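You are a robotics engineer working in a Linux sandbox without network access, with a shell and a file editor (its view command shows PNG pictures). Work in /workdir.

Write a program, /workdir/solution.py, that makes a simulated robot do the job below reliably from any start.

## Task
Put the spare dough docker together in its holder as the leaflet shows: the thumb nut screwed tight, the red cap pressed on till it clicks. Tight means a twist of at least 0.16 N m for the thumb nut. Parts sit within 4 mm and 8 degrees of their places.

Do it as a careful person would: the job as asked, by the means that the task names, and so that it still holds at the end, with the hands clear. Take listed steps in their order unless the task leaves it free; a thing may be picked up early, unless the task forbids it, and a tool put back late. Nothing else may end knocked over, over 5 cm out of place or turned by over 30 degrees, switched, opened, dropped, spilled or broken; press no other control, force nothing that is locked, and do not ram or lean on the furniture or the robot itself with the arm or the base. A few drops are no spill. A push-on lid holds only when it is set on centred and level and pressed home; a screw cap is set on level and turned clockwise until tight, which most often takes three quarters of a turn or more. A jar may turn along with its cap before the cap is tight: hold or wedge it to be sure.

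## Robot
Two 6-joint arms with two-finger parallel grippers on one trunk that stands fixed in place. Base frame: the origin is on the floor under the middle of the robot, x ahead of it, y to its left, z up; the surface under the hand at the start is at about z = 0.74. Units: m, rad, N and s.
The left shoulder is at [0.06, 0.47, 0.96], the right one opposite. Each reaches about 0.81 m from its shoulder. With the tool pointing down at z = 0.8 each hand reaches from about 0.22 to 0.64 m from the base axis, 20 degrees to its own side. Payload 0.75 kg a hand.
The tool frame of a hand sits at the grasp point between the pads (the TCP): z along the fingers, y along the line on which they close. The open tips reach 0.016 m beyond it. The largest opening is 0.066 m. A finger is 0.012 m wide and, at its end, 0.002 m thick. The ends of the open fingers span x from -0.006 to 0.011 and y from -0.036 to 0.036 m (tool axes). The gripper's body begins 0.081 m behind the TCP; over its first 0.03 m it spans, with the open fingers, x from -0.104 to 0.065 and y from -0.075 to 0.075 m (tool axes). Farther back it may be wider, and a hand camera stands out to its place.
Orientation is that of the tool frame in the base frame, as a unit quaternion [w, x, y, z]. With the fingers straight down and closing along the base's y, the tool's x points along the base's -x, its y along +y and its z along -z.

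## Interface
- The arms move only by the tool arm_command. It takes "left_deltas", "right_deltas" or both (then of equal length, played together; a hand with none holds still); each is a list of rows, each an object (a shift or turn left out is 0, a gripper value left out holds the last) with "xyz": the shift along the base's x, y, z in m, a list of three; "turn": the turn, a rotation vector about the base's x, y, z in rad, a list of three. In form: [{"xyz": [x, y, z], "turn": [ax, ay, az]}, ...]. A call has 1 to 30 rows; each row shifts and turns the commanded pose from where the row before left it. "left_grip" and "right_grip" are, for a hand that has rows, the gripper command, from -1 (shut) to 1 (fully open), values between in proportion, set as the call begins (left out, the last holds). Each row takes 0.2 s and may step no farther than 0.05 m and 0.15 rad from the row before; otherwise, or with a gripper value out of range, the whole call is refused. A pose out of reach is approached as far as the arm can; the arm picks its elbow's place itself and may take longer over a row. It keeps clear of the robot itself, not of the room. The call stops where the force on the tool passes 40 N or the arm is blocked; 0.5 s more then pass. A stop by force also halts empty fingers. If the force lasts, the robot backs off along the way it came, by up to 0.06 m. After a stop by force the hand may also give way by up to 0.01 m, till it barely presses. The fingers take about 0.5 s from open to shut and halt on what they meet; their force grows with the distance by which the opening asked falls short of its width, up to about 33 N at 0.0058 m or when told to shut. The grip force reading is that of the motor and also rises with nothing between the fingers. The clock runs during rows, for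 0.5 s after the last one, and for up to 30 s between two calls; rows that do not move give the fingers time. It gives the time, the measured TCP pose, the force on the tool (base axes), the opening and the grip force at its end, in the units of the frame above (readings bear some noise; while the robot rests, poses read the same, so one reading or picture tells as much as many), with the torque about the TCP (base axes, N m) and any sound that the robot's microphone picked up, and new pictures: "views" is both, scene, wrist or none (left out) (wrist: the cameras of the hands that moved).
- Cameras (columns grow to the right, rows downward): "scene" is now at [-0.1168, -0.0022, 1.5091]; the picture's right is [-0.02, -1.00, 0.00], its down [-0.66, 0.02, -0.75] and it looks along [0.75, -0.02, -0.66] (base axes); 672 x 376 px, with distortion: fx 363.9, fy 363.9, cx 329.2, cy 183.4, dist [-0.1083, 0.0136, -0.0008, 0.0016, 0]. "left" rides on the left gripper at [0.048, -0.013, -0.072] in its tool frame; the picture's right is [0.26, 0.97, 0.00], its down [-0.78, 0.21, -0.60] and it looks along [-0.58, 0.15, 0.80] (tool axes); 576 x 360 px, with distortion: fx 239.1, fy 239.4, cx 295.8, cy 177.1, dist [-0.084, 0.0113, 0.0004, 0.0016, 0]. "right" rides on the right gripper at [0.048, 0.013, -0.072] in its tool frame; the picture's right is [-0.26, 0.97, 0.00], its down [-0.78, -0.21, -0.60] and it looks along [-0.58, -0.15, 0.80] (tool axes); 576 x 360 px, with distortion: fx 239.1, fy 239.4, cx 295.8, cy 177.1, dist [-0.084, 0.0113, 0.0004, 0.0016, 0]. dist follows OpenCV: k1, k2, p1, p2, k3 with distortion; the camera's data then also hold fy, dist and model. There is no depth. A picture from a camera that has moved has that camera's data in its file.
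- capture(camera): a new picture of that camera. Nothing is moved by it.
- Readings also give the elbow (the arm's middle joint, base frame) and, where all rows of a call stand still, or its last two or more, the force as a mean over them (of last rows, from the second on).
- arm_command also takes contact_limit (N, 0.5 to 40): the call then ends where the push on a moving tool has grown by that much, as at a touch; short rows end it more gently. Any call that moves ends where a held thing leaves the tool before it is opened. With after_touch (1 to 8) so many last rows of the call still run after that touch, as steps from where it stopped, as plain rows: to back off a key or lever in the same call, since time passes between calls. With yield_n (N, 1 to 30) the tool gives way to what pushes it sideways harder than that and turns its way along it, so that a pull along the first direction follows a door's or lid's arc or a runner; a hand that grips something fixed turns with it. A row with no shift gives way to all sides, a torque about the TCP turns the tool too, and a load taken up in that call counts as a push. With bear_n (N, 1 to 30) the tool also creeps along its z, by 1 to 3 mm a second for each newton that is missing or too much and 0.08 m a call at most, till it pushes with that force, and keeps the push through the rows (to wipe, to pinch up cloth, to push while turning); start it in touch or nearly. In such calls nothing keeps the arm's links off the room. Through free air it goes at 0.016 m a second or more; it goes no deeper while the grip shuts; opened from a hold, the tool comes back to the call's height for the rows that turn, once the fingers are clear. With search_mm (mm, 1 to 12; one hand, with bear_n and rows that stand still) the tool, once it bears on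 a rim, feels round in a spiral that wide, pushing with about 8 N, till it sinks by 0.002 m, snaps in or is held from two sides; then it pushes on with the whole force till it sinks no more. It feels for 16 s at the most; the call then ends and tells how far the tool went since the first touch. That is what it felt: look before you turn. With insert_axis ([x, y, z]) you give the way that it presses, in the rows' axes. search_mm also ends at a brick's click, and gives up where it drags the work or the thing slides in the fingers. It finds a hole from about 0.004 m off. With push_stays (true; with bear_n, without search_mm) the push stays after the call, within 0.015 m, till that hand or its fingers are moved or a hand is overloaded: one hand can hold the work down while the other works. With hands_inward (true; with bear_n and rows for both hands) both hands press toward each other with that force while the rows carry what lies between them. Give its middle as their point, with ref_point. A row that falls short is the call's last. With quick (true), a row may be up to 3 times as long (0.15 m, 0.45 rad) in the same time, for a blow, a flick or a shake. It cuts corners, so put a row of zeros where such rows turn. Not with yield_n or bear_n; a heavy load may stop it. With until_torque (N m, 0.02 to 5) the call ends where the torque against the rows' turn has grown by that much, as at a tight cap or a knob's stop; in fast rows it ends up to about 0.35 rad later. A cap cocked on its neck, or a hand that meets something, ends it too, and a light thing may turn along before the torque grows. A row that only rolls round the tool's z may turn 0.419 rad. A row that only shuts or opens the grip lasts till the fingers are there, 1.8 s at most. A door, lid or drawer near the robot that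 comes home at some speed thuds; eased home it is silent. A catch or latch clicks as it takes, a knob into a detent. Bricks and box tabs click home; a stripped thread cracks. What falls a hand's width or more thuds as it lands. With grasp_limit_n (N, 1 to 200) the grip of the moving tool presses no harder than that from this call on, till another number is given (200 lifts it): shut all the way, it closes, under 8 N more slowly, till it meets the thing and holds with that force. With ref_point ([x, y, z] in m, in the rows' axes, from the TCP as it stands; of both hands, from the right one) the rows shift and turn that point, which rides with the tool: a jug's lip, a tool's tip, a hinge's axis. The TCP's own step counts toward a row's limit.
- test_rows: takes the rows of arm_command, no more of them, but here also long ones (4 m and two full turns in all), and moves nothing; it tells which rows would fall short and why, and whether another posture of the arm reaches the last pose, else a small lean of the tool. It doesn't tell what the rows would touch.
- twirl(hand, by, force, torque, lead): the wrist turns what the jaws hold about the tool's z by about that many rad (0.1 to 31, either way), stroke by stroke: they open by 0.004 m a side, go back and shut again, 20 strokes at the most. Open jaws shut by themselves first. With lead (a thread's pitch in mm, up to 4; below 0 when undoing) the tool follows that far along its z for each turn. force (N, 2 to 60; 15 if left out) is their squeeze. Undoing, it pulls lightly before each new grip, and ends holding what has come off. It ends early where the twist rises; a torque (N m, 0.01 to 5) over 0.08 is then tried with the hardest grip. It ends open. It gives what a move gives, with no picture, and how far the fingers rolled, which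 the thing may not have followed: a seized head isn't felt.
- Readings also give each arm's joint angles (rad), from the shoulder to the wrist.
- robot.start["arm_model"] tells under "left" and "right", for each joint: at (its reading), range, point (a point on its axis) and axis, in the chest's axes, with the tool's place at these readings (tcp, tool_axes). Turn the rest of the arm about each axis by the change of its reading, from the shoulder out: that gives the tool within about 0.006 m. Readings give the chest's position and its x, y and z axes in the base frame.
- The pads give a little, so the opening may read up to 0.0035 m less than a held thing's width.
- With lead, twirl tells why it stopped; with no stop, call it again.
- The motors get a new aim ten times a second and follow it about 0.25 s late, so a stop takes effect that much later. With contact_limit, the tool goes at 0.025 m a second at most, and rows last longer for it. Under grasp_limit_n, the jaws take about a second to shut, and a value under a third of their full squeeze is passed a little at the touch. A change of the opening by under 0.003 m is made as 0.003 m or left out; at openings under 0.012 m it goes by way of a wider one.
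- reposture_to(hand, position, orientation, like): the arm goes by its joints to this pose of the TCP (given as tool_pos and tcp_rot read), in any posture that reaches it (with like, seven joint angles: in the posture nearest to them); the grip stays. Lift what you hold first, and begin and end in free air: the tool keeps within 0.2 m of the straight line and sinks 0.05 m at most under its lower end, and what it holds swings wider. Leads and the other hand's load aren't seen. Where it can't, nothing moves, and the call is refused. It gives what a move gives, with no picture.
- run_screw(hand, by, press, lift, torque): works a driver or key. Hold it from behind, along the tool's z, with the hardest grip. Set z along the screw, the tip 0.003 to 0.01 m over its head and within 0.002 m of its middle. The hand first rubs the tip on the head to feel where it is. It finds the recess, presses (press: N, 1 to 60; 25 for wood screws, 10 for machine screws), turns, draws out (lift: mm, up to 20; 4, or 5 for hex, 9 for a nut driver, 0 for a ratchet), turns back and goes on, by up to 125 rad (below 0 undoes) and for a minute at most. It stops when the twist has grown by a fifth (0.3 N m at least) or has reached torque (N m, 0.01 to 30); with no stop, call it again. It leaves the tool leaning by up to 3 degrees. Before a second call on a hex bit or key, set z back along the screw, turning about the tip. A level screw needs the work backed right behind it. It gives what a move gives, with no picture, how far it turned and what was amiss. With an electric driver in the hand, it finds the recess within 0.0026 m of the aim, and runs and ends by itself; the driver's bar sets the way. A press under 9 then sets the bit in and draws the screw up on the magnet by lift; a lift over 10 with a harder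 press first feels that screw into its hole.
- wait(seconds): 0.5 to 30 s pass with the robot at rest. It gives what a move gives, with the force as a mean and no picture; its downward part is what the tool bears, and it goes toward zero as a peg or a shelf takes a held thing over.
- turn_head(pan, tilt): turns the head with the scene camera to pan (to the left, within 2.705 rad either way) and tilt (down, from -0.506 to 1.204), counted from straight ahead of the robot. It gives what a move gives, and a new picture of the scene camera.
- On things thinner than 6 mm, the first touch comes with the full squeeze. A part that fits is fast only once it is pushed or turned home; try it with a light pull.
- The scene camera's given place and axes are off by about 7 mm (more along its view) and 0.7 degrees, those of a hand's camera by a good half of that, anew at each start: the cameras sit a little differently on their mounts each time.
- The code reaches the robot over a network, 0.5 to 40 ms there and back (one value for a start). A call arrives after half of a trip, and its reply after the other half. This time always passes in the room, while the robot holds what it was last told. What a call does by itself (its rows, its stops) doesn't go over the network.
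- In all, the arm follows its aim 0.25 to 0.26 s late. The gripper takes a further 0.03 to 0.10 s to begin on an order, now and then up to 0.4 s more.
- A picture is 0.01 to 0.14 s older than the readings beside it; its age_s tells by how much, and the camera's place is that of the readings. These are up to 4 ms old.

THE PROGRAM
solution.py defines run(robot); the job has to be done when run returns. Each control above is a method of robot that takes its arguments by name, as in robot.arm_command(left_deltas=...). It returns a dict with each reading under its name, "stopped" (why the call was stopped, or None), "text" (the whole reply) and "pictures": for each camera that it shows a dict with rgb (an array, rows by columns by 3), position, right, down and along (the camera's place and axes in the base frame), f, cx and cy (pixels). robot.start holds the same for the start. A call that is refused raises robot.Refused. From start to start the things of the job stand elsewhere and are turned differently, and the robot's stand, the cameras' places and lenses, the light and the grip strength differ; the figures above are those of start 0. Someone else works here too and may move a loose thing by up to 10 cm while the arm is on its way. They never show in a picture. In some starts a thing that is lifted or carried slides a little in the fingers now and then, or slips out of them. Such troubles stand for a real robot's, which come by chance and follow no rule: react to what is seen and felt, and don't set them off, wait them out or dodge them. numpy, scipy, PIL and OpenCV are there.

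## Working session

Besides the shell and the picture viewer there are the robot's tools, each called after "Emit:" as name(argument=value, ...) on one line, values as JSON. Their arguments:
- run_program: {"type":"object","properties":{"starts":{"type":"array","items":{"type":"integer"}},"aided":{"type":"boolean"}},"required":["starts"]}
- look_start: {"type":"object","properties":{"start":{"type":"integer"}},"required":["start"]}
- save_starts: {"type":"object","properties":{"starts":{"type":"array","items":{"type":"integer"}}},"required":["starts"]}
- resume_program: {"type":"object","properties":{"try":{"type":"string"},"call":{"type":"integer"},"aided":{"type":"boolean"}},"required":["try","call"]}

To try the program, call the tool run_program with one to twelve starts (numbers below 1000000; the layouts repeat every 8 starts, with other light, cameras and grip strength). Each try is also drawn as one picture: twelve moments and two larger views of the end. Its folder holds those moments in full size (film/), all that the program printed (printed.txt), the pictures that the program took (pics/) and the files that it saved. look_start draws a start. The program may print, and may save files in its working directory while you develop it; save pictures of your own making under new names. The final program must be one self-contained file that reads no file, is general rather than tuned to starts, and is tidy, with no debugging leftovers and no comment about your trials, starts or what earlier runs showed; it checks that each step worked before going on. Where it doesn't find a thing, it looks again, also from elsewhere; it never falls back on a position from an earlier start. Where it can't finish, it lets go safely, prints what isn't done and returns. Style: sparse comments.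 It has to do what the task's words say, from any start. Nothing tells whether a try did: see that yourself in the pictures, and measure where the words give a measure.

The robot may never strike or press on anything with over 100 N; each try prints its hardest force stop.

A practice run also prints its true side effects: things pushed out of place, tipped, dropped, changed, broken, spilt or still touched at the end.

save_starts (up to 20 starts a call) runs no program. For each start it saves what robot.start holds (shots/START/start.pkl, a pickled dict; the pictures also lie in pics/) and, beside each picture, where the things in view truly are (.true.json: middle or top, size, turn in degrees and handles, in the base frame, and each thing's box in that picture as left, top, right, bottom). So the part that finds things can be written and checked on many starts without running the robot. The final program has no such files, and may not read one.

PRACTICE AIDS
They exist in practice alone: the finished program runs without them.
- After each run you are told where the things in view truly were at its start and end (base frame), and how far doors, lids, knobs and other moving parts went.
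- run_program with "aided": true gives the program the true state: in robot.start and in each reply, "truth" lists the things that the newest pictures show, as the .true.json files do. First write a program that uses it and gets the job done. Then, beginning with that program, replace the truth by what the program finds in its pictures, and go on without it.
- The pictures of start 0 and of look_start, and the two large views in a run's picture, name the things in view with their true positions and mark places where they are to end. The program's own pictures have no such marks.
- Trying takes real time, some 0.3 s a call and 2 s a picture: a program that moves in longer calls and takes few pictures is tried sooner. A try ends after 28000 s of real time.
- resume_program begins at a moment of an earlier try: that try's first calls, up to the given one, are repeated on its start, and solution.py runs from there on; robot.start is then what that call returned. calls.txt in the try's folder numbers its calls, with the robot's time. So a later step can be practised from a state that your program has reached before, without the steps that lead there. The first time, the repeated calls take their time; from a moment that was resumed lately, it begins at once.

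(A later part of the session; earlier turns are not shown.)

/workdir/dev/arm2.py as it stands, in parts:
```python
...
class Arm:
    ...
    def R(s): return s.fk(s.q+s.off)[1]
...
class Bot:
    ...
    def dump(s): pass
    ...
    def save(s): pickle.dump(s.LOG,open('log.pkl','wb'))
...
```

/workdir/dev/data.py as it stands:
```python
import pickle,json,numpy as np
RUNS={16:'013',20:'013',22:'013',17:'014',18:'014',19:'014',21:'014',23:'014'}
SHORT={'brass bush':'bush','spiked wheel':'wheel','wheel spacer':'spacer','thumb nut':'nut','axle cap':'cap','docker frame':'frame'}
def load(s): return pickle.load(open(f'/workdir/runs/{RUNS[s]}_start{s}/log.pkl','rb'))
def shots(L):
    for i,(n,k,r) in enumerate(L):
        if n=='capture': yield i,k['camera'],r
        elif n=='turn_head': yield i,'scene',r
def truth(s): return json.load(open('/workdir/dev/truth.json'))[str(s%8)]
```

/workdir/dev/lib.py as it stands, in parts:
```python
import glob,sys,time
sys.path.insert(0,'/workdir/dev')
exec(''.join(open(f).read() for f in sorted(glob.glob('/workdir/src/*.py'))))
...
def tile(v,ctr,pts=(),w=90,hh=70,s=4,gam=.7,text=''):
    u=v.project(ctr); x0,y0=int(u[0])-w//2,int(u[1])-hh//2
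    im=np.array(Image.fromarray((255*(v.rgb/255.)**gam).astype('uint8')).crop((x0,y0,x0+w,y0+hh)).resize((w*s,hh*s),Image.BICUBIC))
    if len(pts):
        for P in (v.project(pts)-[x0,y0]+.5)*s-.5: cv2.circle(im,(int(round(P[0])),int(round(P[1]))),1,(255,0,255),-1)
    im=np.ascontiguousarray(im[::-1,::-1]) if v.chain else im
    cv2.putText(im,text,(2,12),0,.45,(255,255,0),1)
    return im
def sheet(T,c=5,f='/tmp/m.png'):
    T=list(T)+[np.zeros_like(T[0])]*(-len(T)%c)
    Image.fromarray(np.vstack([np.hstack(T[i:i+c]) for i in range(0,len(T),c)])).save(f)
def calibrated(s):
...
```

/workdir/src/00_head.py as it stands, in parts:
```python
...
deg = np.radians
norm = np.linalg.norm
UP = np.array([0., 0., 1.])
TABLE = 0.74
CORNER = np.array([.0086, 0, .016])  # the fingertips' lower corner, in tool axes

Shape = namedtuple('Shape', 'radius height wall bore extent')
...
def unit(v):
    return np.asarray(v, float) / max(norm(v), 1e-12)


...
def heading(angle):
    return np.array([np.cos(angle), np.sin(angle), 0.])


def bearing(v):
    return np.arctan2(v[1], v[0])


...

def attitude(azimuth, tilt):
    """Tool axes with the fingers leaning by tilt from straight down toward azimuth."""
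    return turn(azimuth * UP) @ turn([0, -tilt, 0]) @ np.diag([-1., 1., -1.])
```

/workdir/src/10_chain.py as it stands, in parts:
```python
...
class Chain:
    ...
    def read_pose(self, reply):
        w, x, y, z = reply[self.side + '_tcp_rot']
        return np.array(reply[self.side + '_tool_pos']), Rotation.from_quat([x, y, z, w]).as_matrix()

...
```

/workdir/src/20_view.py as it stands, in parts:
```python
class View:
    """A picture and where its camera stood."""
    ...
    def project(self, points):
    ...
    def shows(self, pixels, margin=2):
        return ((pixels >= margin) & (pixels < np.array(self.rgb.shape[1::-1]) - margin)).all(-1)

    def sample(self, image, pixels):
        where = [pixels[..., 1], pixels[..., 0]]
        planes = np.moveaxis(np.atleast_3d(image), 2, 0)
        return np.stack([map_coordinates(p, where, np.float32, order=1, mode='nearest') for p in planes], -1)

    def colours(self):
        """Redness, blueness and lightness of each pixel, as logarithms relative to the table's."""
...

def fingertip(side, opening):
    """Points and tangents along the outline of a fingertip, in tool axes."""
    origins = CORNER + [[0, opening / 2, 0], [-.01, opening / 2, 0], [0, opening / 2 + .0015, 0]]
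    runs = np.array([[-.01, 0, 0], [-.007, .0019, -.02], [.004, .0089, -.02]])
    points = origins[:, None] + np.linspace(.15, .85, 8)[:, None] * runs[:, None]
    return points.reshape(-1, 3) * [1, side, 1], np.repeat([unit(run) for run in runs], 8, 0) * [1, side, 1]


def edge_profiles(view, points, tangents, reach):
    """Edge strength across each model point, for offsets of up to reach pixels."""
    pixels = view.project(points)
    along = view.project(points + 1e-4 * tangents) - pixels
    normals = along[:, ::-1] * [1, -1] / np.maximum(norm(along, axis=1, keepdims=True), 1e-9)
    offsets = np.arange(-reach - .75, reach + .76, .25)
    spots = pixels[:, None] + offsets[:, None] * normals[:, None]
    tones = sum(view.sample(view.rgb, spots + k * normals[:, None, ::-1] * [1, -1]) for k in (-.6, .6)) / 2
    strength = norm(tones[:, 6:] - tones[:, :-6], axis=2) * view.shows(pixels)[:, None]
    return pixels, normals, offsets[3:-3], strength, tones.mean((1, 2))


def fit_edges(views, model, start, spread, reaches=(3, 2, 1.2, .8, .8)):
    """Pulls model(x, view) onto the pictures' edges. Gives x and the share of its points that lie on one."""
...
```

View /tmp/m.png

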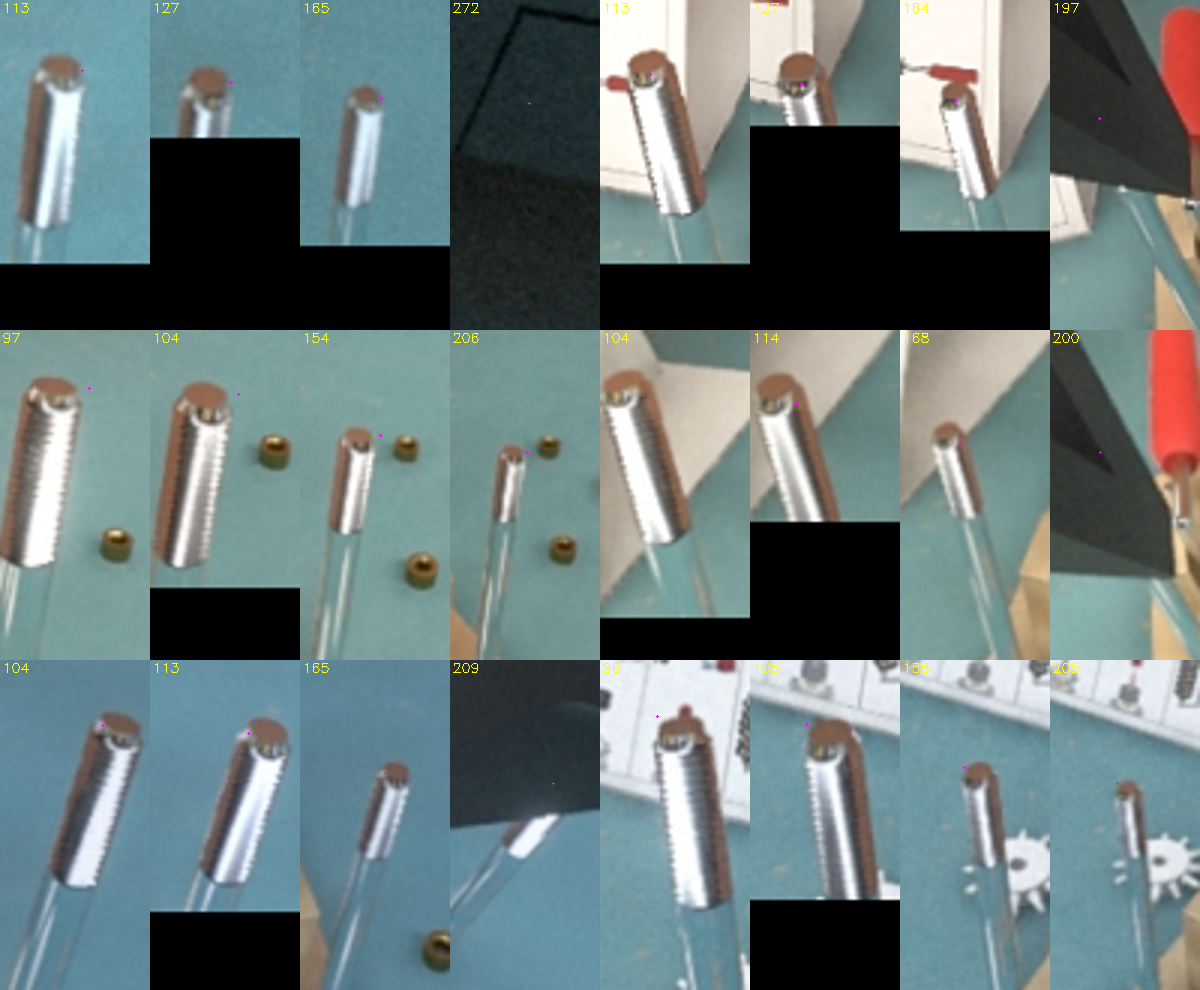

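```bash
cd /workdir && python3 - <<'E'
s=open('src/20_view.py').read()
s=s.replace('''def fingertip(''','''def axle_outline(tip, eye):
    """Points and tangents along the edges of the axle's threaded end."""
    front = unit((eye - tip) * [1, 1, 0])
    side = np.cross(UP, front)
    levels = np.linspace(.002, .028, 16)[:, None]
    angles = deg(np.linspace(-50, 50, 6))[:, None]
    arc, along = np.cos(angles) * front + np.sin(angles) * side, np.cos(angles) * side - np.sin(angles) * front
    points = [side * AXLE_RADIUS - UP * levels, -side * AXLE_RADIUS - UP * levels, -.003 * arc, AXLE_RADIUS * arc - .03 * UP]
    return tip + np.vstack(points), np.vstack([np.tile(UP, (32, 1)), along, along])


def fingertip(''')
s=s.replace('''def edge_profiles(view, points, tangents, reach):
    """Edge strength across each model point, for offsets of up to reach pixels."""
    pixels = view.project(points)
    along = view.project(points + 1e-4 * tangents) - pixels
    normals = along[:, ::-1] * [1, -1] / np.maximum(norm(along, axis=1, keepdims=True), 1e-9)
''','''def edge_normals(view, points, tangents):
    pixels = view.project(points)
    along = view.project(points + 1e-4 * tangents) - pixels
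    return pixels, along[..., ::-1] * [1, -1] / np.maximum(norm(along, axis=-1, keepdims=True), 1e-9)


def edge_votes(view, points, tangents, shifts, span=1.):
    """How well the outline lies on edges, from 0 to 1, for each of its shifts."""
    pixels, normals = edge_normals(view, points + shifts[:, None], tangents)
    one, other = (view.sample(view.rgb, pixels + k * span * normals) for k in (-1, 1))
    contrast = norm(one - other, axis=-1) / ((one + other).mean(-1) / 2 + 25)
    return (np.tanh(contrast / .25) * view.shows(pixels)).mean(1)


def edge_profiles(view, points, tangents, reach):
    """Edge strength across each model point, for offsets of up to reach pixels."""
    pixels, normals = edge_normals(view, points, tangents)
''')
open('src/20_view.py','w').write(s)
s=open('src/00_head.py').read()
s=s.replace("TABLE = 0.74\n","TABLE = 0.74\nAXLE_RADIUS, AXLE_TOP = .004, TABLE + .184\n")
open('src/00_head.py','w').write(s)
E
cat > /tmp/t2.py <<'E'
import sys; sys.path.insert(0,'/workdir/dev')
from lib import *
tiles=[]
for s in data.RUNS:
    ch,V,M=calibrated(s); y=[t for t in data.truth(s) if t['kind']=='frame'][0]['c'][1]
    tip=np.array([.535,y,.924])
    W=[v for v in V if v.h=='left'][:9]+[v for v in V if v.h=='right'][:9]
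    g=np.stack(np.meshgrid(np.arange(-.05,.19,.0015),np.arange(-.045,.045,.0015),[0],indexing='ij'),-1); G=g.reshape(-1,3)
    t0=time.time()
    U=[v for v in W if v.shows(v.project(tip),10) and norm(v.place-tip)<.35]
    sc=sum(edge_votes(v,*axle_outline(tip,v.place),G) for v in U)
    b=G[sc.argmax()]; far=norm(G-b,axis=1)>.01
    print(s,len(U),b*1e3,round(sc.max(),2),round(sc[far].max(),2),round(time.time()-t0,1))
    C=[v for v in V[1:] if v.shows(v.project(tip),10) and norm(v.place-tip)<.19]
    x,q=fit_edges(U+C,lambda x,v:axle_outline(x,v.place),tip+b,[.003]*3,(2,1.2,.8,.8))
    print('   ',(x-tip)*1e3,round(q,2),end=' : ')
    for v in C:
        side=np.cross(UP,unit((v.place-x)*[1,1,0]))
        d,q=fit_edges([v],lambda d,v:axle_outline(x+d[0]*side+d[1]*UP,v.place),[0,0],[.002,.002],(2,1.2,.8,.8))
        print(v.h[0],'%.1f %.1f q%.1f |'%(d[0]*1e3,d[1]*1e3,q),end=' ')
        if s in (16,21,23) and norm(v.place-tip)<.16: tiles.append(tile(v,x-.015*UP,axle_outline(x+d[0]*side+d[1]*UP,v.place)[0],w=44,hh=90,s=4,gam=.8,text='%.0f'%(norm(v.place-tip)*1e3)))
    print()
sheet(tiles[:14],c=7)
E
python3 /tmp/t2.py
```

```text
16 8 [2.5 1.5 0. ] 5.02 4.09 1.2
    [ 3.16  1.66 -0.57] 0.54 : l -0.1 0.0 q0.8 | l -0.0 -0.7 q0.3 | l -0.1 -0.1 q0.7 | r 0.0 0.1 q0.8 | r 0.1 0.5 q0.3 | r -0.1 0.4 q0.8 | 
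20 8 [-6.5 -3.   0. ] 3.94 3.35 1.2
    [-6.6  -3.77 -0.8 ] 0.39 : l -0.0 -0.2 q0.9 | l 0.0 -0.4 q0.6 | l 0.1 0.7 q0.7 | r 0.2 -0.4 q0.8 | r 0.5 0.0 q0.3 | r -0.0 0.4 q0.7 | 
22 7 [2.5 3.  0. ] 3.85 3.47 1.1
    [2.47 2.76 0.68] 0.32 : l 0.2 -0.7 q0.3 | l -0.0 -0.2 q0.4 | r 0.1 0.3 q0.4 | r -0.1 0.0 q0.5 | 
17 9 [-5.  -1.5  0. ] 4.38 4.21 1.4
    [-5.03 -2.    0.15] 0.4 : l 0.4 -0.2 q0.8 | l -0.0 0.1 q0.6 | l 0.1 0.0 q0.8 | r 1.0 -2.0 q0.7 | r 1.0 -1.6 q0.8 | r 1.2 -1.3 q0.8 | 
18 10 [2.5 3.  0. ] 5.63 4.71 1.5
    [ 2.35  3.06 -0.53] 0.52 : l 0.2 -0.8 q0.9 | l -0.1 -0.2 q0.5 | l 0.0 0.1 q0.7 | r 0.0 -0.7 q0.9 | r -0.1 0.1 q0.6 | r 0.0 0.2 q0.7 | 
19 8 [-5.  9.  0.] 3.83 3.48 1.2
    [-4.69  8.56 -1.76] 0.46 : l 0.2 -0.3 q0.8 | l 0.0 -0.0 q0.5 | l -0.1 -0.4 q0.6 | r -0.1 -1.1 q0.8 | r 0.1 -1.1 q0.6 | r 0.1 -1.1 q0.7 | 
21 8 [38.5  9.   0. ] 4.05 3.99 1.2
    [38.19  9.33 -0.31] 0.17 : l 0.1 0.0 q0.0 | l 0.2 0.0 q0.0 | l -0.1 0.1 q0.0 | r 0.4 -0.1 q0.0 | r 0.1 -0.0 q0.0 | r 0.6 -0.2 q0.1 | 
23 8 [ 1. -3.  0.] 5.22 4.03 1.2
    [ 0.67 -2.97 -0.23] 0.51 : l 0.3 -0.2 q0.8 | l 0.1 0.1 q0.5 | l 0.3 0.4 q0.7 | r 0.1 -0.3 q0.8 | r 0.1 -0.4 q0.6 | r -0.0 0.4 q0.5 | 
```

View /tmp/m.png

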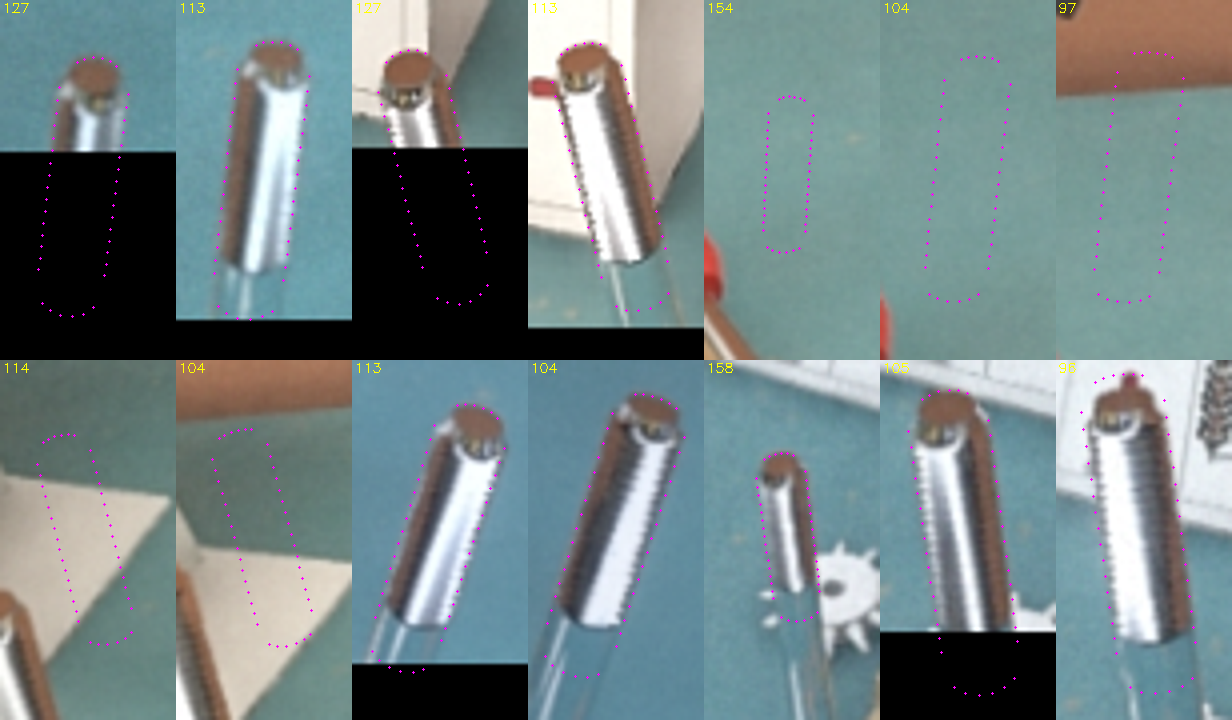

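```bash
cd /workdir && python3 - <<'E'
s=open('src/20_view.py').read()
s=s.replace("np.linspace(.002, .028, 16)","np.linspace(.002, .022, 16)").replace("AXLE_RADIUS * arc - .03 * UP","AXLE_RADIUS * arc - THREAD * UP")
s=s.replace('''def fingertip(''','''def rod_votes(view, tips):
    """How much the picture looks like the threaded end of an axle below each of these tips, from 0 to 1."""
    side = np.cross(UP, (view.place - tips) * [1, 1, 0])
    across = np.array([-7.5, -5.5, -2.5, 0, 2.5, 5.5, 7.5])[:, None, None] / 1e3 * side / norm(side, axis=1, keepdims=True)
    pixels = view.project(tips + across - np.linspace(.003, THREAD - .003, 5)[:, None, None, None] * UP)
    tones = view.sample(view.rgb, pixels)
    profile = tones.mean(0)
    stands_out = np.minimum(*(norm(profile[2:5] - profile[k], axis=2).max(0) for k in (1, 5)))
    clutter = norm(profile[[0, 6]] - profile[[1, 5]], axis=2).mean(0) + norm(tones - profile, axis=3).mean((0, 1))
    return np.clip((stands_out - clutter) / 100, 0, 1) * view.shows(pixels).all((0, 1))


def fingertip(''')
open('src/20_view.py','w').write(s)
s=open('src/00_head.py').read()
s=s.replace("AXLE_RADIUS, AXLE_TOP = .004, TABLE + .184\n","AXLE_RADIUS, AXLE_TOP, THREAD = .004, TABLE + .184, .024\n")
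open('src/00_head.py','w').write(s)
s=open('/tmp/t2.py').read()
s=s.replace("edge_votes(v,*axle_outline(tip,v.place),G)","rod_votes(v,tip+G)")
open('/tmp/t2.py','w').write(s)
E
python3 /tmp/t2.py
```

```text
16 8 [-0.5  3.   0. ] 3.78 2.97 0.5
    [0.63 3.67 0.26] 0.33 : l -0.2 1.3 q0.9 | l -0.1 1.0 q0.3 | l -0.1 1.0 q0.6 | r 0.0 0.3 q0.5 | r 0.2 -0.1 q0.2 | r -0.5 -0.0 q0.4 | 
20 8 [-9.5  1.5  0. ] 3.61 3.14 0.5
    [-10.25   1.34   0.35] 0.23 : l 1.0 -0.8 q0.8 | l -0.1 0.1 q0.3 | l 0.7 -0.8 q0.2 | r -1.2 0.0 q0.5 | r 0.0 -0.0 q0.1 | r -0.1 -0.1 q0.4 | 
22 7 [-6.5 -3.   0. ] 3.49 3.33 0.4
    [-4.74 -1.96 -1.04] 0.18 : l -0.2 0.0 q0.0 | l -0.0 -0.0 q0.0 | r -0.3 -0.3 q0.0 | r 0.6 -0.6 q0.1 | 
17 9 [-8.  -4.5  0. ] 3.68 2.99 0.6
    [-7.38 -4.84  0.25] 0.39 : l -0.3 -0.3 q0.4 | l 0.2 0.4 q0.4 | l 0.7 -0.0 q0.4 | r 0.2 0.5 q0.8 | r -0.0 0.4 q0.9 | r 0.1 -0.1 q0.8 | 
18 10 [1.  1.5 0. ] 4.23 3.81 0.6
    [0.36 1.59 0.56] 0.32 : l 0.6 -0.8 q0.4 | l 0.9 -0.3 q0.3 | l 0.4 -0.5 q0.1 | r -0.1 0.1 q0.9 | r -0.5 0.4 q0.5 | r -0.5 0.1 q0.6 | 
19 8 [-8.  6.  0.] 3.41 2.95 0.5
    [-7.58  6.36 -0.44] 0.35 : l -0.6 -0.4 q0.4 | l -0.2 0.3 q0.3 | l 0.2 -0.2 q0.3 | r -0.0 0.0 q0.9 | r -0.2 -0.4 q0.7 | r -0.2 -0.1 q0.6 | 
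21 8 [ 5.5 -6.   0. ] 3.95 3.02 0.5
    [ 4.91 -5.65  0.46] 0.15 : l 0.1 0.4 q0.3 | l -0.4 -0.5 q0.3 | l 0.5 -0.0 q0.1 | r -2.0 0.3 q0.4 | r -0.2 -0.8 q0.0 | r -0.4 -0.5 q0.1 | 
23 8 [ 4.  -1.5  0. ] 4.09 3.54 0.5
    [ 3.76 -1.24 -0.63] 0.34 : l 0.4 0.3 q0.4 | l -0.9 0.1 q0.3 | l -0.4 -0.3 q0.4 | r -0.6 -2.3 q0.7 | r -0.5 0.0 q0.8 | r 0.0 -0.8 q0.4 | 
```

View /tmp/m.png

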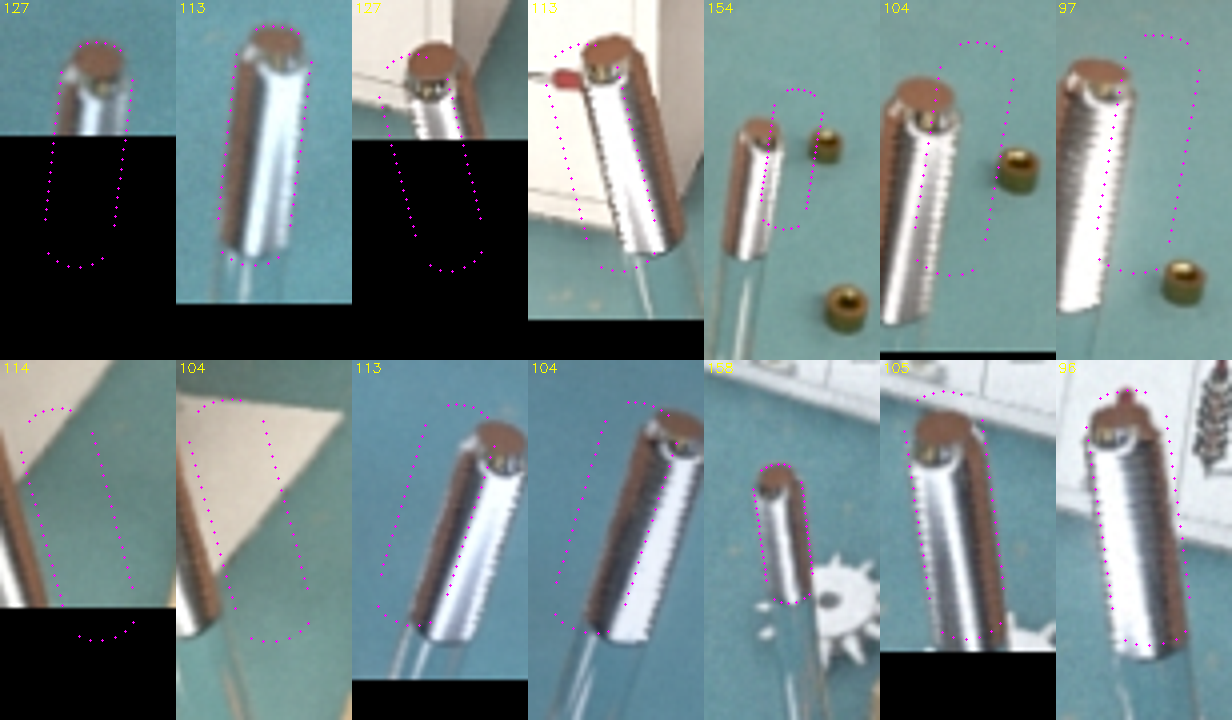

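```bash
cd /workdir && cat > /tmp/t2.py <<'E'
import sys; sys.path.insert(0,'/workdir/dev')
from lib import *
import pickle
tiles=[]; TIPS={}
def grid(*axes): return np.stack(np.meshgrid(*axes,indexing='ij'),-1).reshape(-1,len(axes))
for s in data.RUNS:
    ch,V,M=calibrated(s); y=[t for t in data.truth(s) if t['kind']=='frame'][0]['c'][1]
    tip=np.array([.535,y,.924])
    W=[v for v in V if v.h=='left'][:9]+[v for v in V if v.h=='right'][:9]
    G=grid(np.arange(-.05,.19,.002),np.arange(-.045,.045,.002),[0])
    t0=time.time()
    U=[v for v in W if v.shows(v.project(tip),10) and norm(v.place-tip)<.35]
    sc=sum(rod_votes(v,tip+G) for v in U)
    b=G[sc.argmax()]; far=norm(G-b,axis=1)>.02
    print(s,len(U),b*1e3,round(sc.max(),2),round(sc[far].max(),2),round(time.time()-t0,1),end=' ')
    C=[v for v in V[1:] if v.shows(v.project(tip-.01*UP),2) and norm(v.place-tip)<.19]
    G=b+grid(np.arange(-.016,.016,.0007),np.arange(-.016,.016,.0007),[0])
    sc=sum(edge_votes(v,*axle_outline(tip,v.place),G) for v in C+U)
    b=G[sc.argmax()]; far=norm(G-b,axis=1)>.002
    print(b*1e3,round(sc.max(),2),round(sc[far].max(),2),round(time.time()-t0,1))
    x,q=fit_edges(C,lambda x,v:axle_outline(x,v.place),tip+b,[.002]*3,(2,1.2,.8,.8)); TIPS[s]=x
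    print('   ',(x-tip)*1e3,round(q,2),end=' : ')
    for v in C:
        side=np.cross(UP,unit((v.place-x)*[1,1,0]))
        d,q=fit_edges([v],lambda d,v:axle_outline(x+d[0]*side+d[1]*UP,v.place),[0,0],[.002,.002],(2,1.2,.8,.8))
        print(v.h[0],'%.1f %.1f q%.1f |'%(d[0]*1e3,d[1]*1e3,q),end=' ')
        if s in (17,21,22) and norm(v.place-tip)<.16: tiles.append(tile(v,x-.012*UP,axle_outline(x+d[0]*side+d[1]*UP,v.place)[0],w=44,hh=80,s=4,gam=.8,text='%.0f'%(norm(v.place-tip)*1e3)))
    print()
sheet(tiles[:14],c=7); pickle.dump(TIPS,open('dev/tips.pkl','wb'))
E
python3 /tmp/t2.py
```

```text
16 8 [ 0. -1.  0.] 3.56 2.83 0.3 [2.9 1.9 0. ] 9.01 7.31 0.7
    [ 3.21  1.77 -0.36] 0.9 : l 0.0 -0.1 q0.9 | l 0.0 -0.2 q0.8 | r 0.1 0.1 q0.9 | r -0.0 0.1 q1.0 | 
20 8 [-8.  1.  0.] 3.37 3.17 0.3 [-6.5 -3.8  0. ] 8.8 7.42 0.7
    [-6.41 -3.96 -0.64] 0.64 : l -0.1 -0.5 q1.0 | l 0.0 -0.7 q0.8 | l 0.0 0.4 q0.8 | r -0.0 -0.5 q0.9 | r 0.3 -0.2 q0.3 | r -0.2 0.2 q0.8 | 
22 7 [-6. -3.  0.] 3.5 3.17 0.2 [5.3 4.1 0. ] 6.2 5.71 0.5
    [ 5.71  4.47 -0.84] 0.7 : l 0.2 0.1 q1.0 | l -0.2 -0.0 q0.9 | r -0.1 -0.8 q0.5 | 
17 9 [-8. -5.  0.] 3.46 2.92 0.3 [-4.4 -2.8  0. ] 9.59 8.53 0.7
    [-4.27 -2.8  -0.36] 0.73 : l 0.2 -0.5 q0.9 | l -0.2 0.1 q0.6 | l -0.1 0.1 q0.9 | r -0.1 -1.5 q0.8 | r -0.1 -1.2 q0.9 | r 0.1 -0.9 q0.9 | 
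18 10 [2. 1. 0.] 4.06 3.73 0.3 [2.8 3.2 0. ] 11.31 9.81 0.8
    [ 2.37  3.09 -0.38] 0.76 : l 0.2 -0.7 q0.9 | l -0.1 -0.2 q0.5 | l 0.0 -0.0 q0.9 | r 0.0 -0.8 q0.9 | r -0.1 0.0 q0.6 | r 0.0 0.2 q0.8 | 
19 8 [  4. -37.   0.] 3.0 2.92 0.2 [ -9.2 -29.2   0. ] 4.79 4.61 0.7
    [ -8.99 -29.34  -0.29] 0.14 : l -0.3 1.6 q0.1 | l -0.2 -0.3 q0.0 | l -0.2 1.5 q0.2 | r -0.2 -1.7 q0.3 | r 0.3 -0.1 q0.3 | r -0.0 -0.0 q0.4 | 
21 8 [12. -7.  0.] 3.32 2.89 0.2 [2.3 4.3 0. ] 9.07 7.56 0.7
    [2.18 4.2  0.35] 0.74 : l -0.1 -0.3 q1.0 | l 0.1 -0.4 q0.8 | l 0.1 -0.3 q0.7 | r -0.2 0.3 q0.9 | r 0.2 0.3 q0.6 | r 0.0 0.5 q0.9 | 
23 8 [ 2. -1.  0.] 4.44 3.5 0.2 [ 0.7 -3.   0. ] 10.43 8.64 0.7
    [ 0.52 -3.17  0.04] 0.67 : l 0.1 -0.3 q0.9 | l -0.0 -0.1 q0.5 | l 0.1 0.2 q0.8 | r 0.0 -0.2 q0.8 | r 0.0 -0.5 q0.6 | r -0.1 0.2 q0.6 | 
```

View /tmp/m.png

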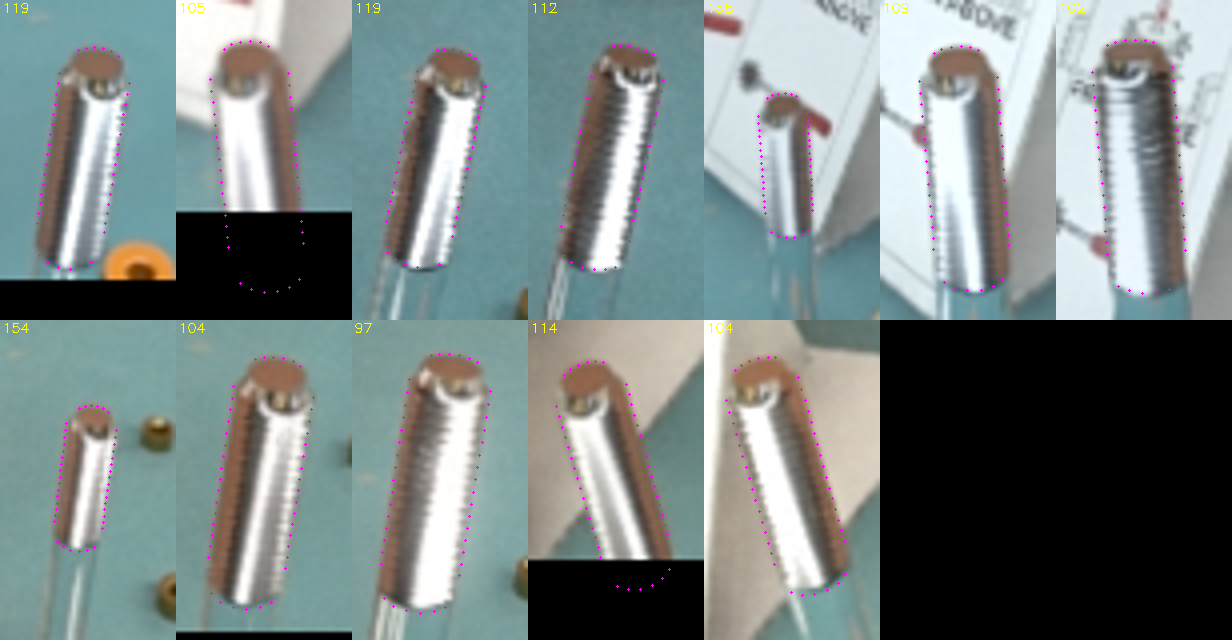

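```bash
cd /workdir && cat > /tmp/t2.py <<'E'
import sys; sys.path.insert(0,'/workdir/dev')
from lib import *
import pickle
s=23; tip=pickle.load(open('dev/tips.pkl','rb'))[s]
ch,V,M=calibrated(s)
def ortho(v,o,a,b,na,nb,k=3):
    A,B=np.meshgrid(np.arange(na*k)/k/1e3,np.arange(nb*k)/k/1e3)
    im=v.sample(v.rgb,v.project(o+A[...,None]*a+B[...,None]*b)).astype('uint8').copy()
    for i in range(0,na,20): cv2.line(im,(i*k,0),(i*k,8),(255,255,0)); 
    for i in range(0,na,20):
        for j in range(0,nb,20): cv2.circle(im,(i*k,j*k),1,(255,0,255),-1)
    return im
X,Y=np.eye(3)[:2]
L=[v for v in V if v.h=='left']; R=[v for v in V if v.h=='right']
T=[ortho(v,np.r_[tip[:2],.75]+[-.06,.06,0],X,-Y,280,120,2) for v in (L[1],R[1],L[4],R[4])]
a=np.vstack([np.hstack(T[:2]),np.hstack(T[2:])])
T=[ortho(v,np.r_[tip[:2],.94]+[-.06,0,0],X,-UP,280,220,2) for v in (L[3],R[3])]
Image.fromarray(np.vstack([a,np.hstack(T)])).save('/tmp/m.png')
E
python3 /tmp/t2.py
```

```text
(no output)
```

View /tmp/m.png

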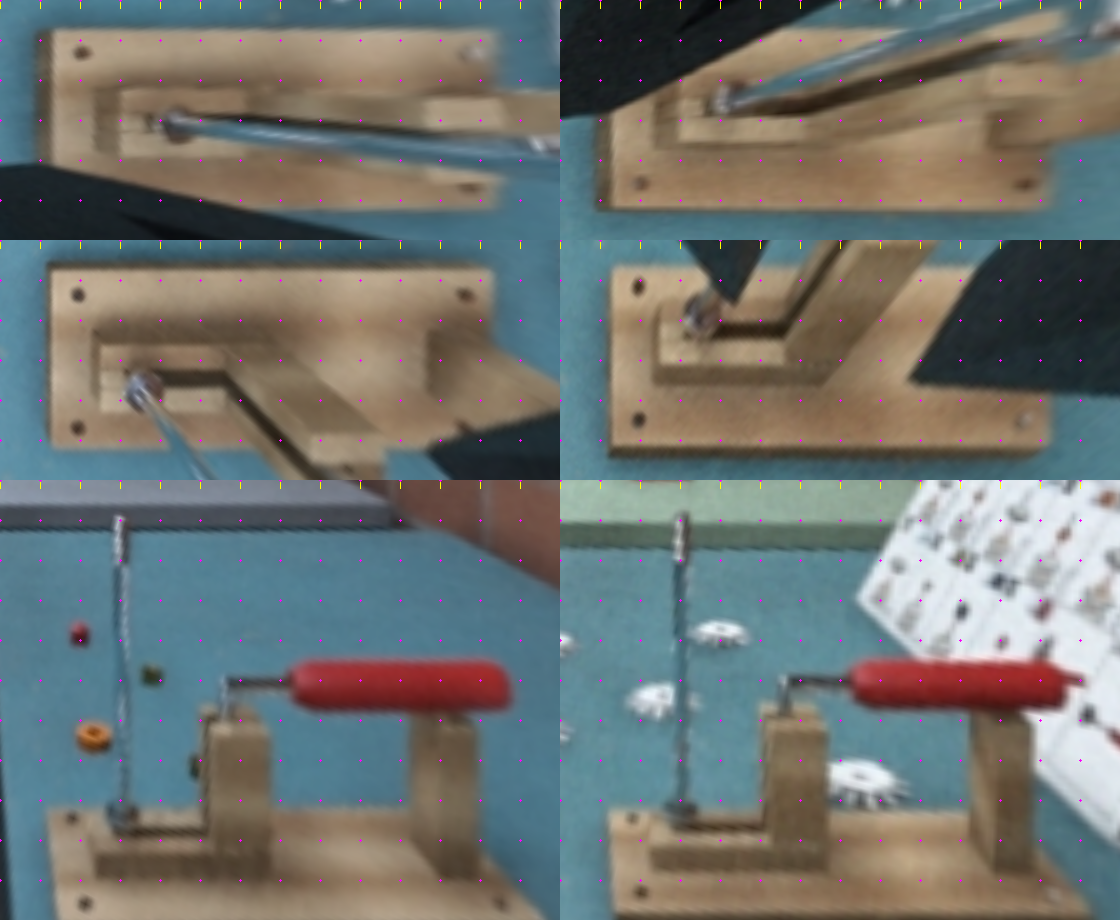

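```bash
cd /workdir
python3 - <<'E'
s=open('src/20_view.py').read()
a=s.index('def rod_votes('); b=s.index('def fingertip(')
s=s[:a]+s[b:]
open('src/20_view.py','w').write(s)
s=open('src/00_head.py').read()
s=s.replace('''def attitude(''','''def grid(*axes):
    return np.stack(np.meshgrid(*axes, indexing='ij'), -1).reshape(-1, len(axes))


def attitude(''')
open('src/00_head.py','w').write(s)
E
cat >> src/30_survey.py <<'E'


def tally(views, colours, points):
    """In how many of the views each of the points shows each of the colours."""
    counts = np.zeros((len(colours), len(points)))
    for view in views:
        masks, pixels = view.masks(), view.project(points)
        shown = view.shows(pixels)
        columns, rows = pixels[shown].round().astype(int).T
        counts[:, shown] += [masks[colour][rows, columns] for colour in colours]
    return counts


def find_holder(views):
    """The axle's place on the holder's plate and the direction of the handle, or None."""
    xs, ys = np.arange(.2, .9, .002), np.arange(-.5, .5, .002)
    cells = grid(xs, ys, [PLATE_TOP])
    wood, table = tally(views, ('wood', 'table'), cells)
    plate = ((wood > 1) & (table < .25 * wood)).reshape(len(xs), len(ys)).astype(np.uint8)
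    plate = cv2.morphologyEx(cv2.morphologyEx(plate, cv2.MORPH_CLOSE, np.ones((5, 5))), cv2.MORPH_OPEN, np.ones((7, 7)))
    count, labels = cv2.connectedComponents(plate)
    for label in range(1, count):
        middle, sides, angle = cv2.minAreaRect(cells[labels.ravel() == label, :2].astype(np.float32))
        print(np.round(middle,3),np.round(sides,3),angle)
        if abs(max(sides) - .22) < .025 and abs(min(sides) - .09) < .02:
            along = heading(deg(angle + 90 * (sides[1] > sides[0])))
            ends = np.r_[middle, HANDLE_LEVEL] + np.outer(np.linspace(-.1, .1, 21), along)
            red = tally(views, ('cap',), ends)[0]
            along = along * np.sign(red[11:].sum() - red[:10].sum() + .5)
            return np.r_[middle, AXLE_TOP] - .0755 * along, along
    return None


def fit_axle(views, guess, slack):
    """The top of the axle within slack of guess, and how well it fits."""
    steps = np.linspace(-slack, slack, int(slack / .0006) * 2 + 1)
    shifts = grid(steps, steps, [0])
    votes = sum(edge_votes(view, *axle_outline(guess, view.place), shifts) for view in views)
    return fit_edges(views, lambda x, view: axle_outline(x, view.place), guess + shifts[votes.argmax()],
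                     [.002] * 3, (2, 1.2, .8, .8))
E
sed -i 's/^AXLE_RADIUS, AXLE_TOP, THREAD = .*/&\nPLATE_TOP, HANDLE_LEVEL = TABLE + .01, TABLE + .098/' src/00_head.py
cat > /tmp/t2.py <<'E'
import sys; sys.path.insert(0,'/workdir/dev')
from lib import *
import pickle
TIPS={}
for s in data.RUNS:
    ch,V,M=calibrated(s)
    W=[v for v in V if v.h=='left'][:9]+[v for v in V if v.h=='right'][:9]
    t0=time.time(); tip,along=find_holder(W)
    C=[v for v in V[1:] if v.shows(v.project(tip-.01*UP),2) and norm(v.place-tip)<.21]
    x,q=fit_axle(C,tip,.01); TIPS[s]=x
    print('==',s,tip*1e3,np.degrees(bearing(along)).round(1),(x-tip)*1e3,round(q,2),len(C),round(time.time()-t0,1))
pickle.dump(TIPS,open('dev/tips.pkl','wb'))
E
python3 /tmp/t2.py
```

```text
[ 0.61 -0.07] [0.09 0.22] 90.0
== 16 [536.5 -68.  924. ] -0.0 [ 1.71 -0.23 -0.37] 0.75 5 0.7
[ 0.6  -0.07] [0.09 0.22] 90.0
== 20 [526.5 -75.  924. ] -0.0 [ 2.02  1.1  -0.54] 0.63 6 0.7
[ 0.61 -0.07] [0.23 0.09] 0.0
== 22 [539.5 -65.  924. ] 0.0 [ 1.13 -0.48 -1.  ] 0.63 5 0.7
[0.53 0.03] [0.08 0.09] 1.789887547492981
[ 0.6  -0.01] [0.02 0.04] 90.0
[0.66 0.03] [0.09 0.12] 90.0Traceback (most recent call last):
  File "/tmp/t2.py", line 8, in <module>
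    t0=time.time(); tip,along=find_holder(W)
                    ^^^^^^^^^
TypeError: cannot unpack non-iterable NoneType object
```

```bash
cd /workdir && cat > /tmp/t3.py <<'E'
import sys; sys.path.insert(0,'/workdir/dev')
from lib import *
T=[]
for s in data.RUNS:
    ch,V,M=calibrated(s)
    W=[v for v in V if v.h=='left'][:9]+[v for v in V if v.h=='right'][:9]
    xs, ys = np.arange(.4, .85, .002), np.arange(-.17, .14, .002)
    cells = grid(xs, ys, [PLATE_TOP])
    wood, table = tally(W, ('wood', 'table'), cells)
    im=np.stack([wood*20,table*20,0*wood],1).clip(0,255).reshape(len(xs),len(ys),3).astype('uint8')
    T.append(cv2.resize(im,None,fx=2,fy=2))
sheet(T,c=4)
E
python3 /tmp/t3.py
```

```text
(no output)
```

View /tmp/m.png

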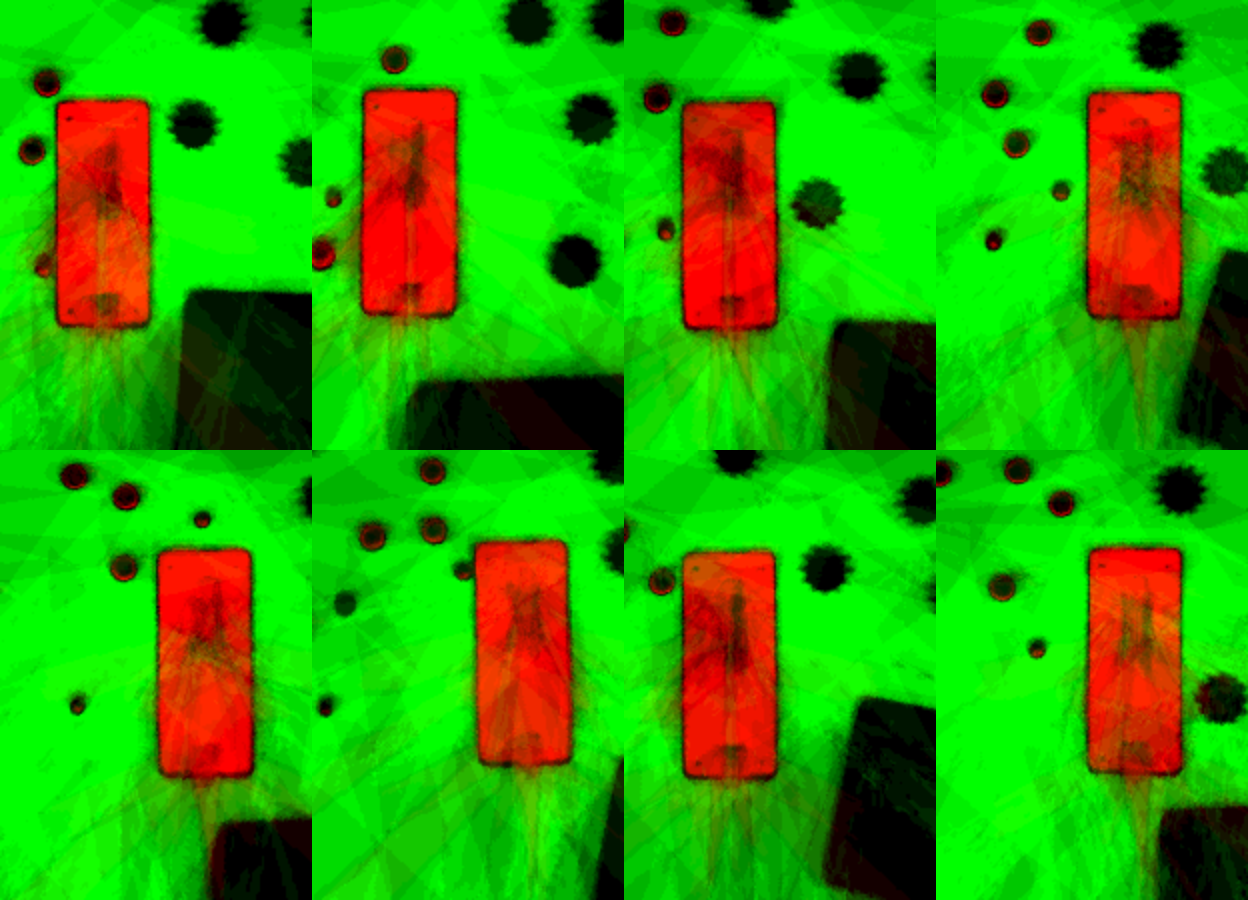

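```bash
cd /workdir && sed -i 's/plate = ((wood > 1) \& (table < .25 \* wood))/plate = (wood > 1 + 1.5 * table)/; /print(np.round(middle,3)/d' src/30_survey.py && python3 /tmp/t2.py; cat > /tmp/t3.py <<'E'
import sys; sys.path.insert(0,'/workdir/dev')
from lib import *
import pickle
L=data.load(23); st=L[0][2]; ch,V,M=calibrated(23)
v=View(st['pictures']['scene'])
T=[]
def box(p,R,x,y,z):
    g=grid(np.linspace(*x,9),np.linspace(*y,9),np.linspace(*z,3)); e=((g[:,0]==x[0])|(g[:,0]==x[1])).astype(int)+((g[:,1]==y[0])|(g[:,1]==y[1]))+((g[:,2]==z[0])|(g[:,2]==z[1]))
    return p+g[e>=2]@R.T
for h in ch:
    p,R=ch[h].read_pose(st)
    T.append(tile(v,p-.1*R[:,2],box(p,R,(-.104,.065),(-.075,.075),(-.111,-.081)),w=150,hh=150,s=4,gam=.5))
sheet(T,c=2,f='/tmp/a.png')
E
python3 /tmp/t3.py; ls runs/012_start8 runs/012_start8/film
```

```text
== 16 [538.5 -76.  924. ] -0.0 [-0.31  7.75 -0.38] 0.65 6 0.7
== 20 [527.5 -74.  924. ] -0.0 [ 1.02  0.1  -0.55] 0.65 6 0.7
== 22 [542.5 -65.  924. ] 0.0 [-1.89 -0.48 -1.04] 0.63 5 0.6
== 17 [532.5  28.  924. ] 0.0 [-1.76 -0.79 -0.37] 0.7 7 0.7
== 18 [540.5  35.  924. ] -0.0 [-3.16 -1.92 -0.38] 0.75 6 0.7
== 19 [527.73  39.4  924.  ] 0.9 [ 2.56 -0.89 -1.  ] 0.55 8 0.7
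== 21 [539.5 -66.  924. ] -0.0 [-2.35  0.17  0.49] 0.73 8 0.7
== 23 [536.5  28.  924. ] 0.0 [-0.95 -1.22  0.02] 0.69 7 0.7
runs/012_start8:
calls.txt
film
film.png
log.pkl
pics
printed.txt
solution.py

runs/012_start8/film:
00_0s.png
01_8s.png
02_8s.png
03_15s.png
04_22s.png
05_22s.png
06_27s.png
07_27s.png
08_33s.png
09_38s.png
10_38s.png
11_43s.png
```

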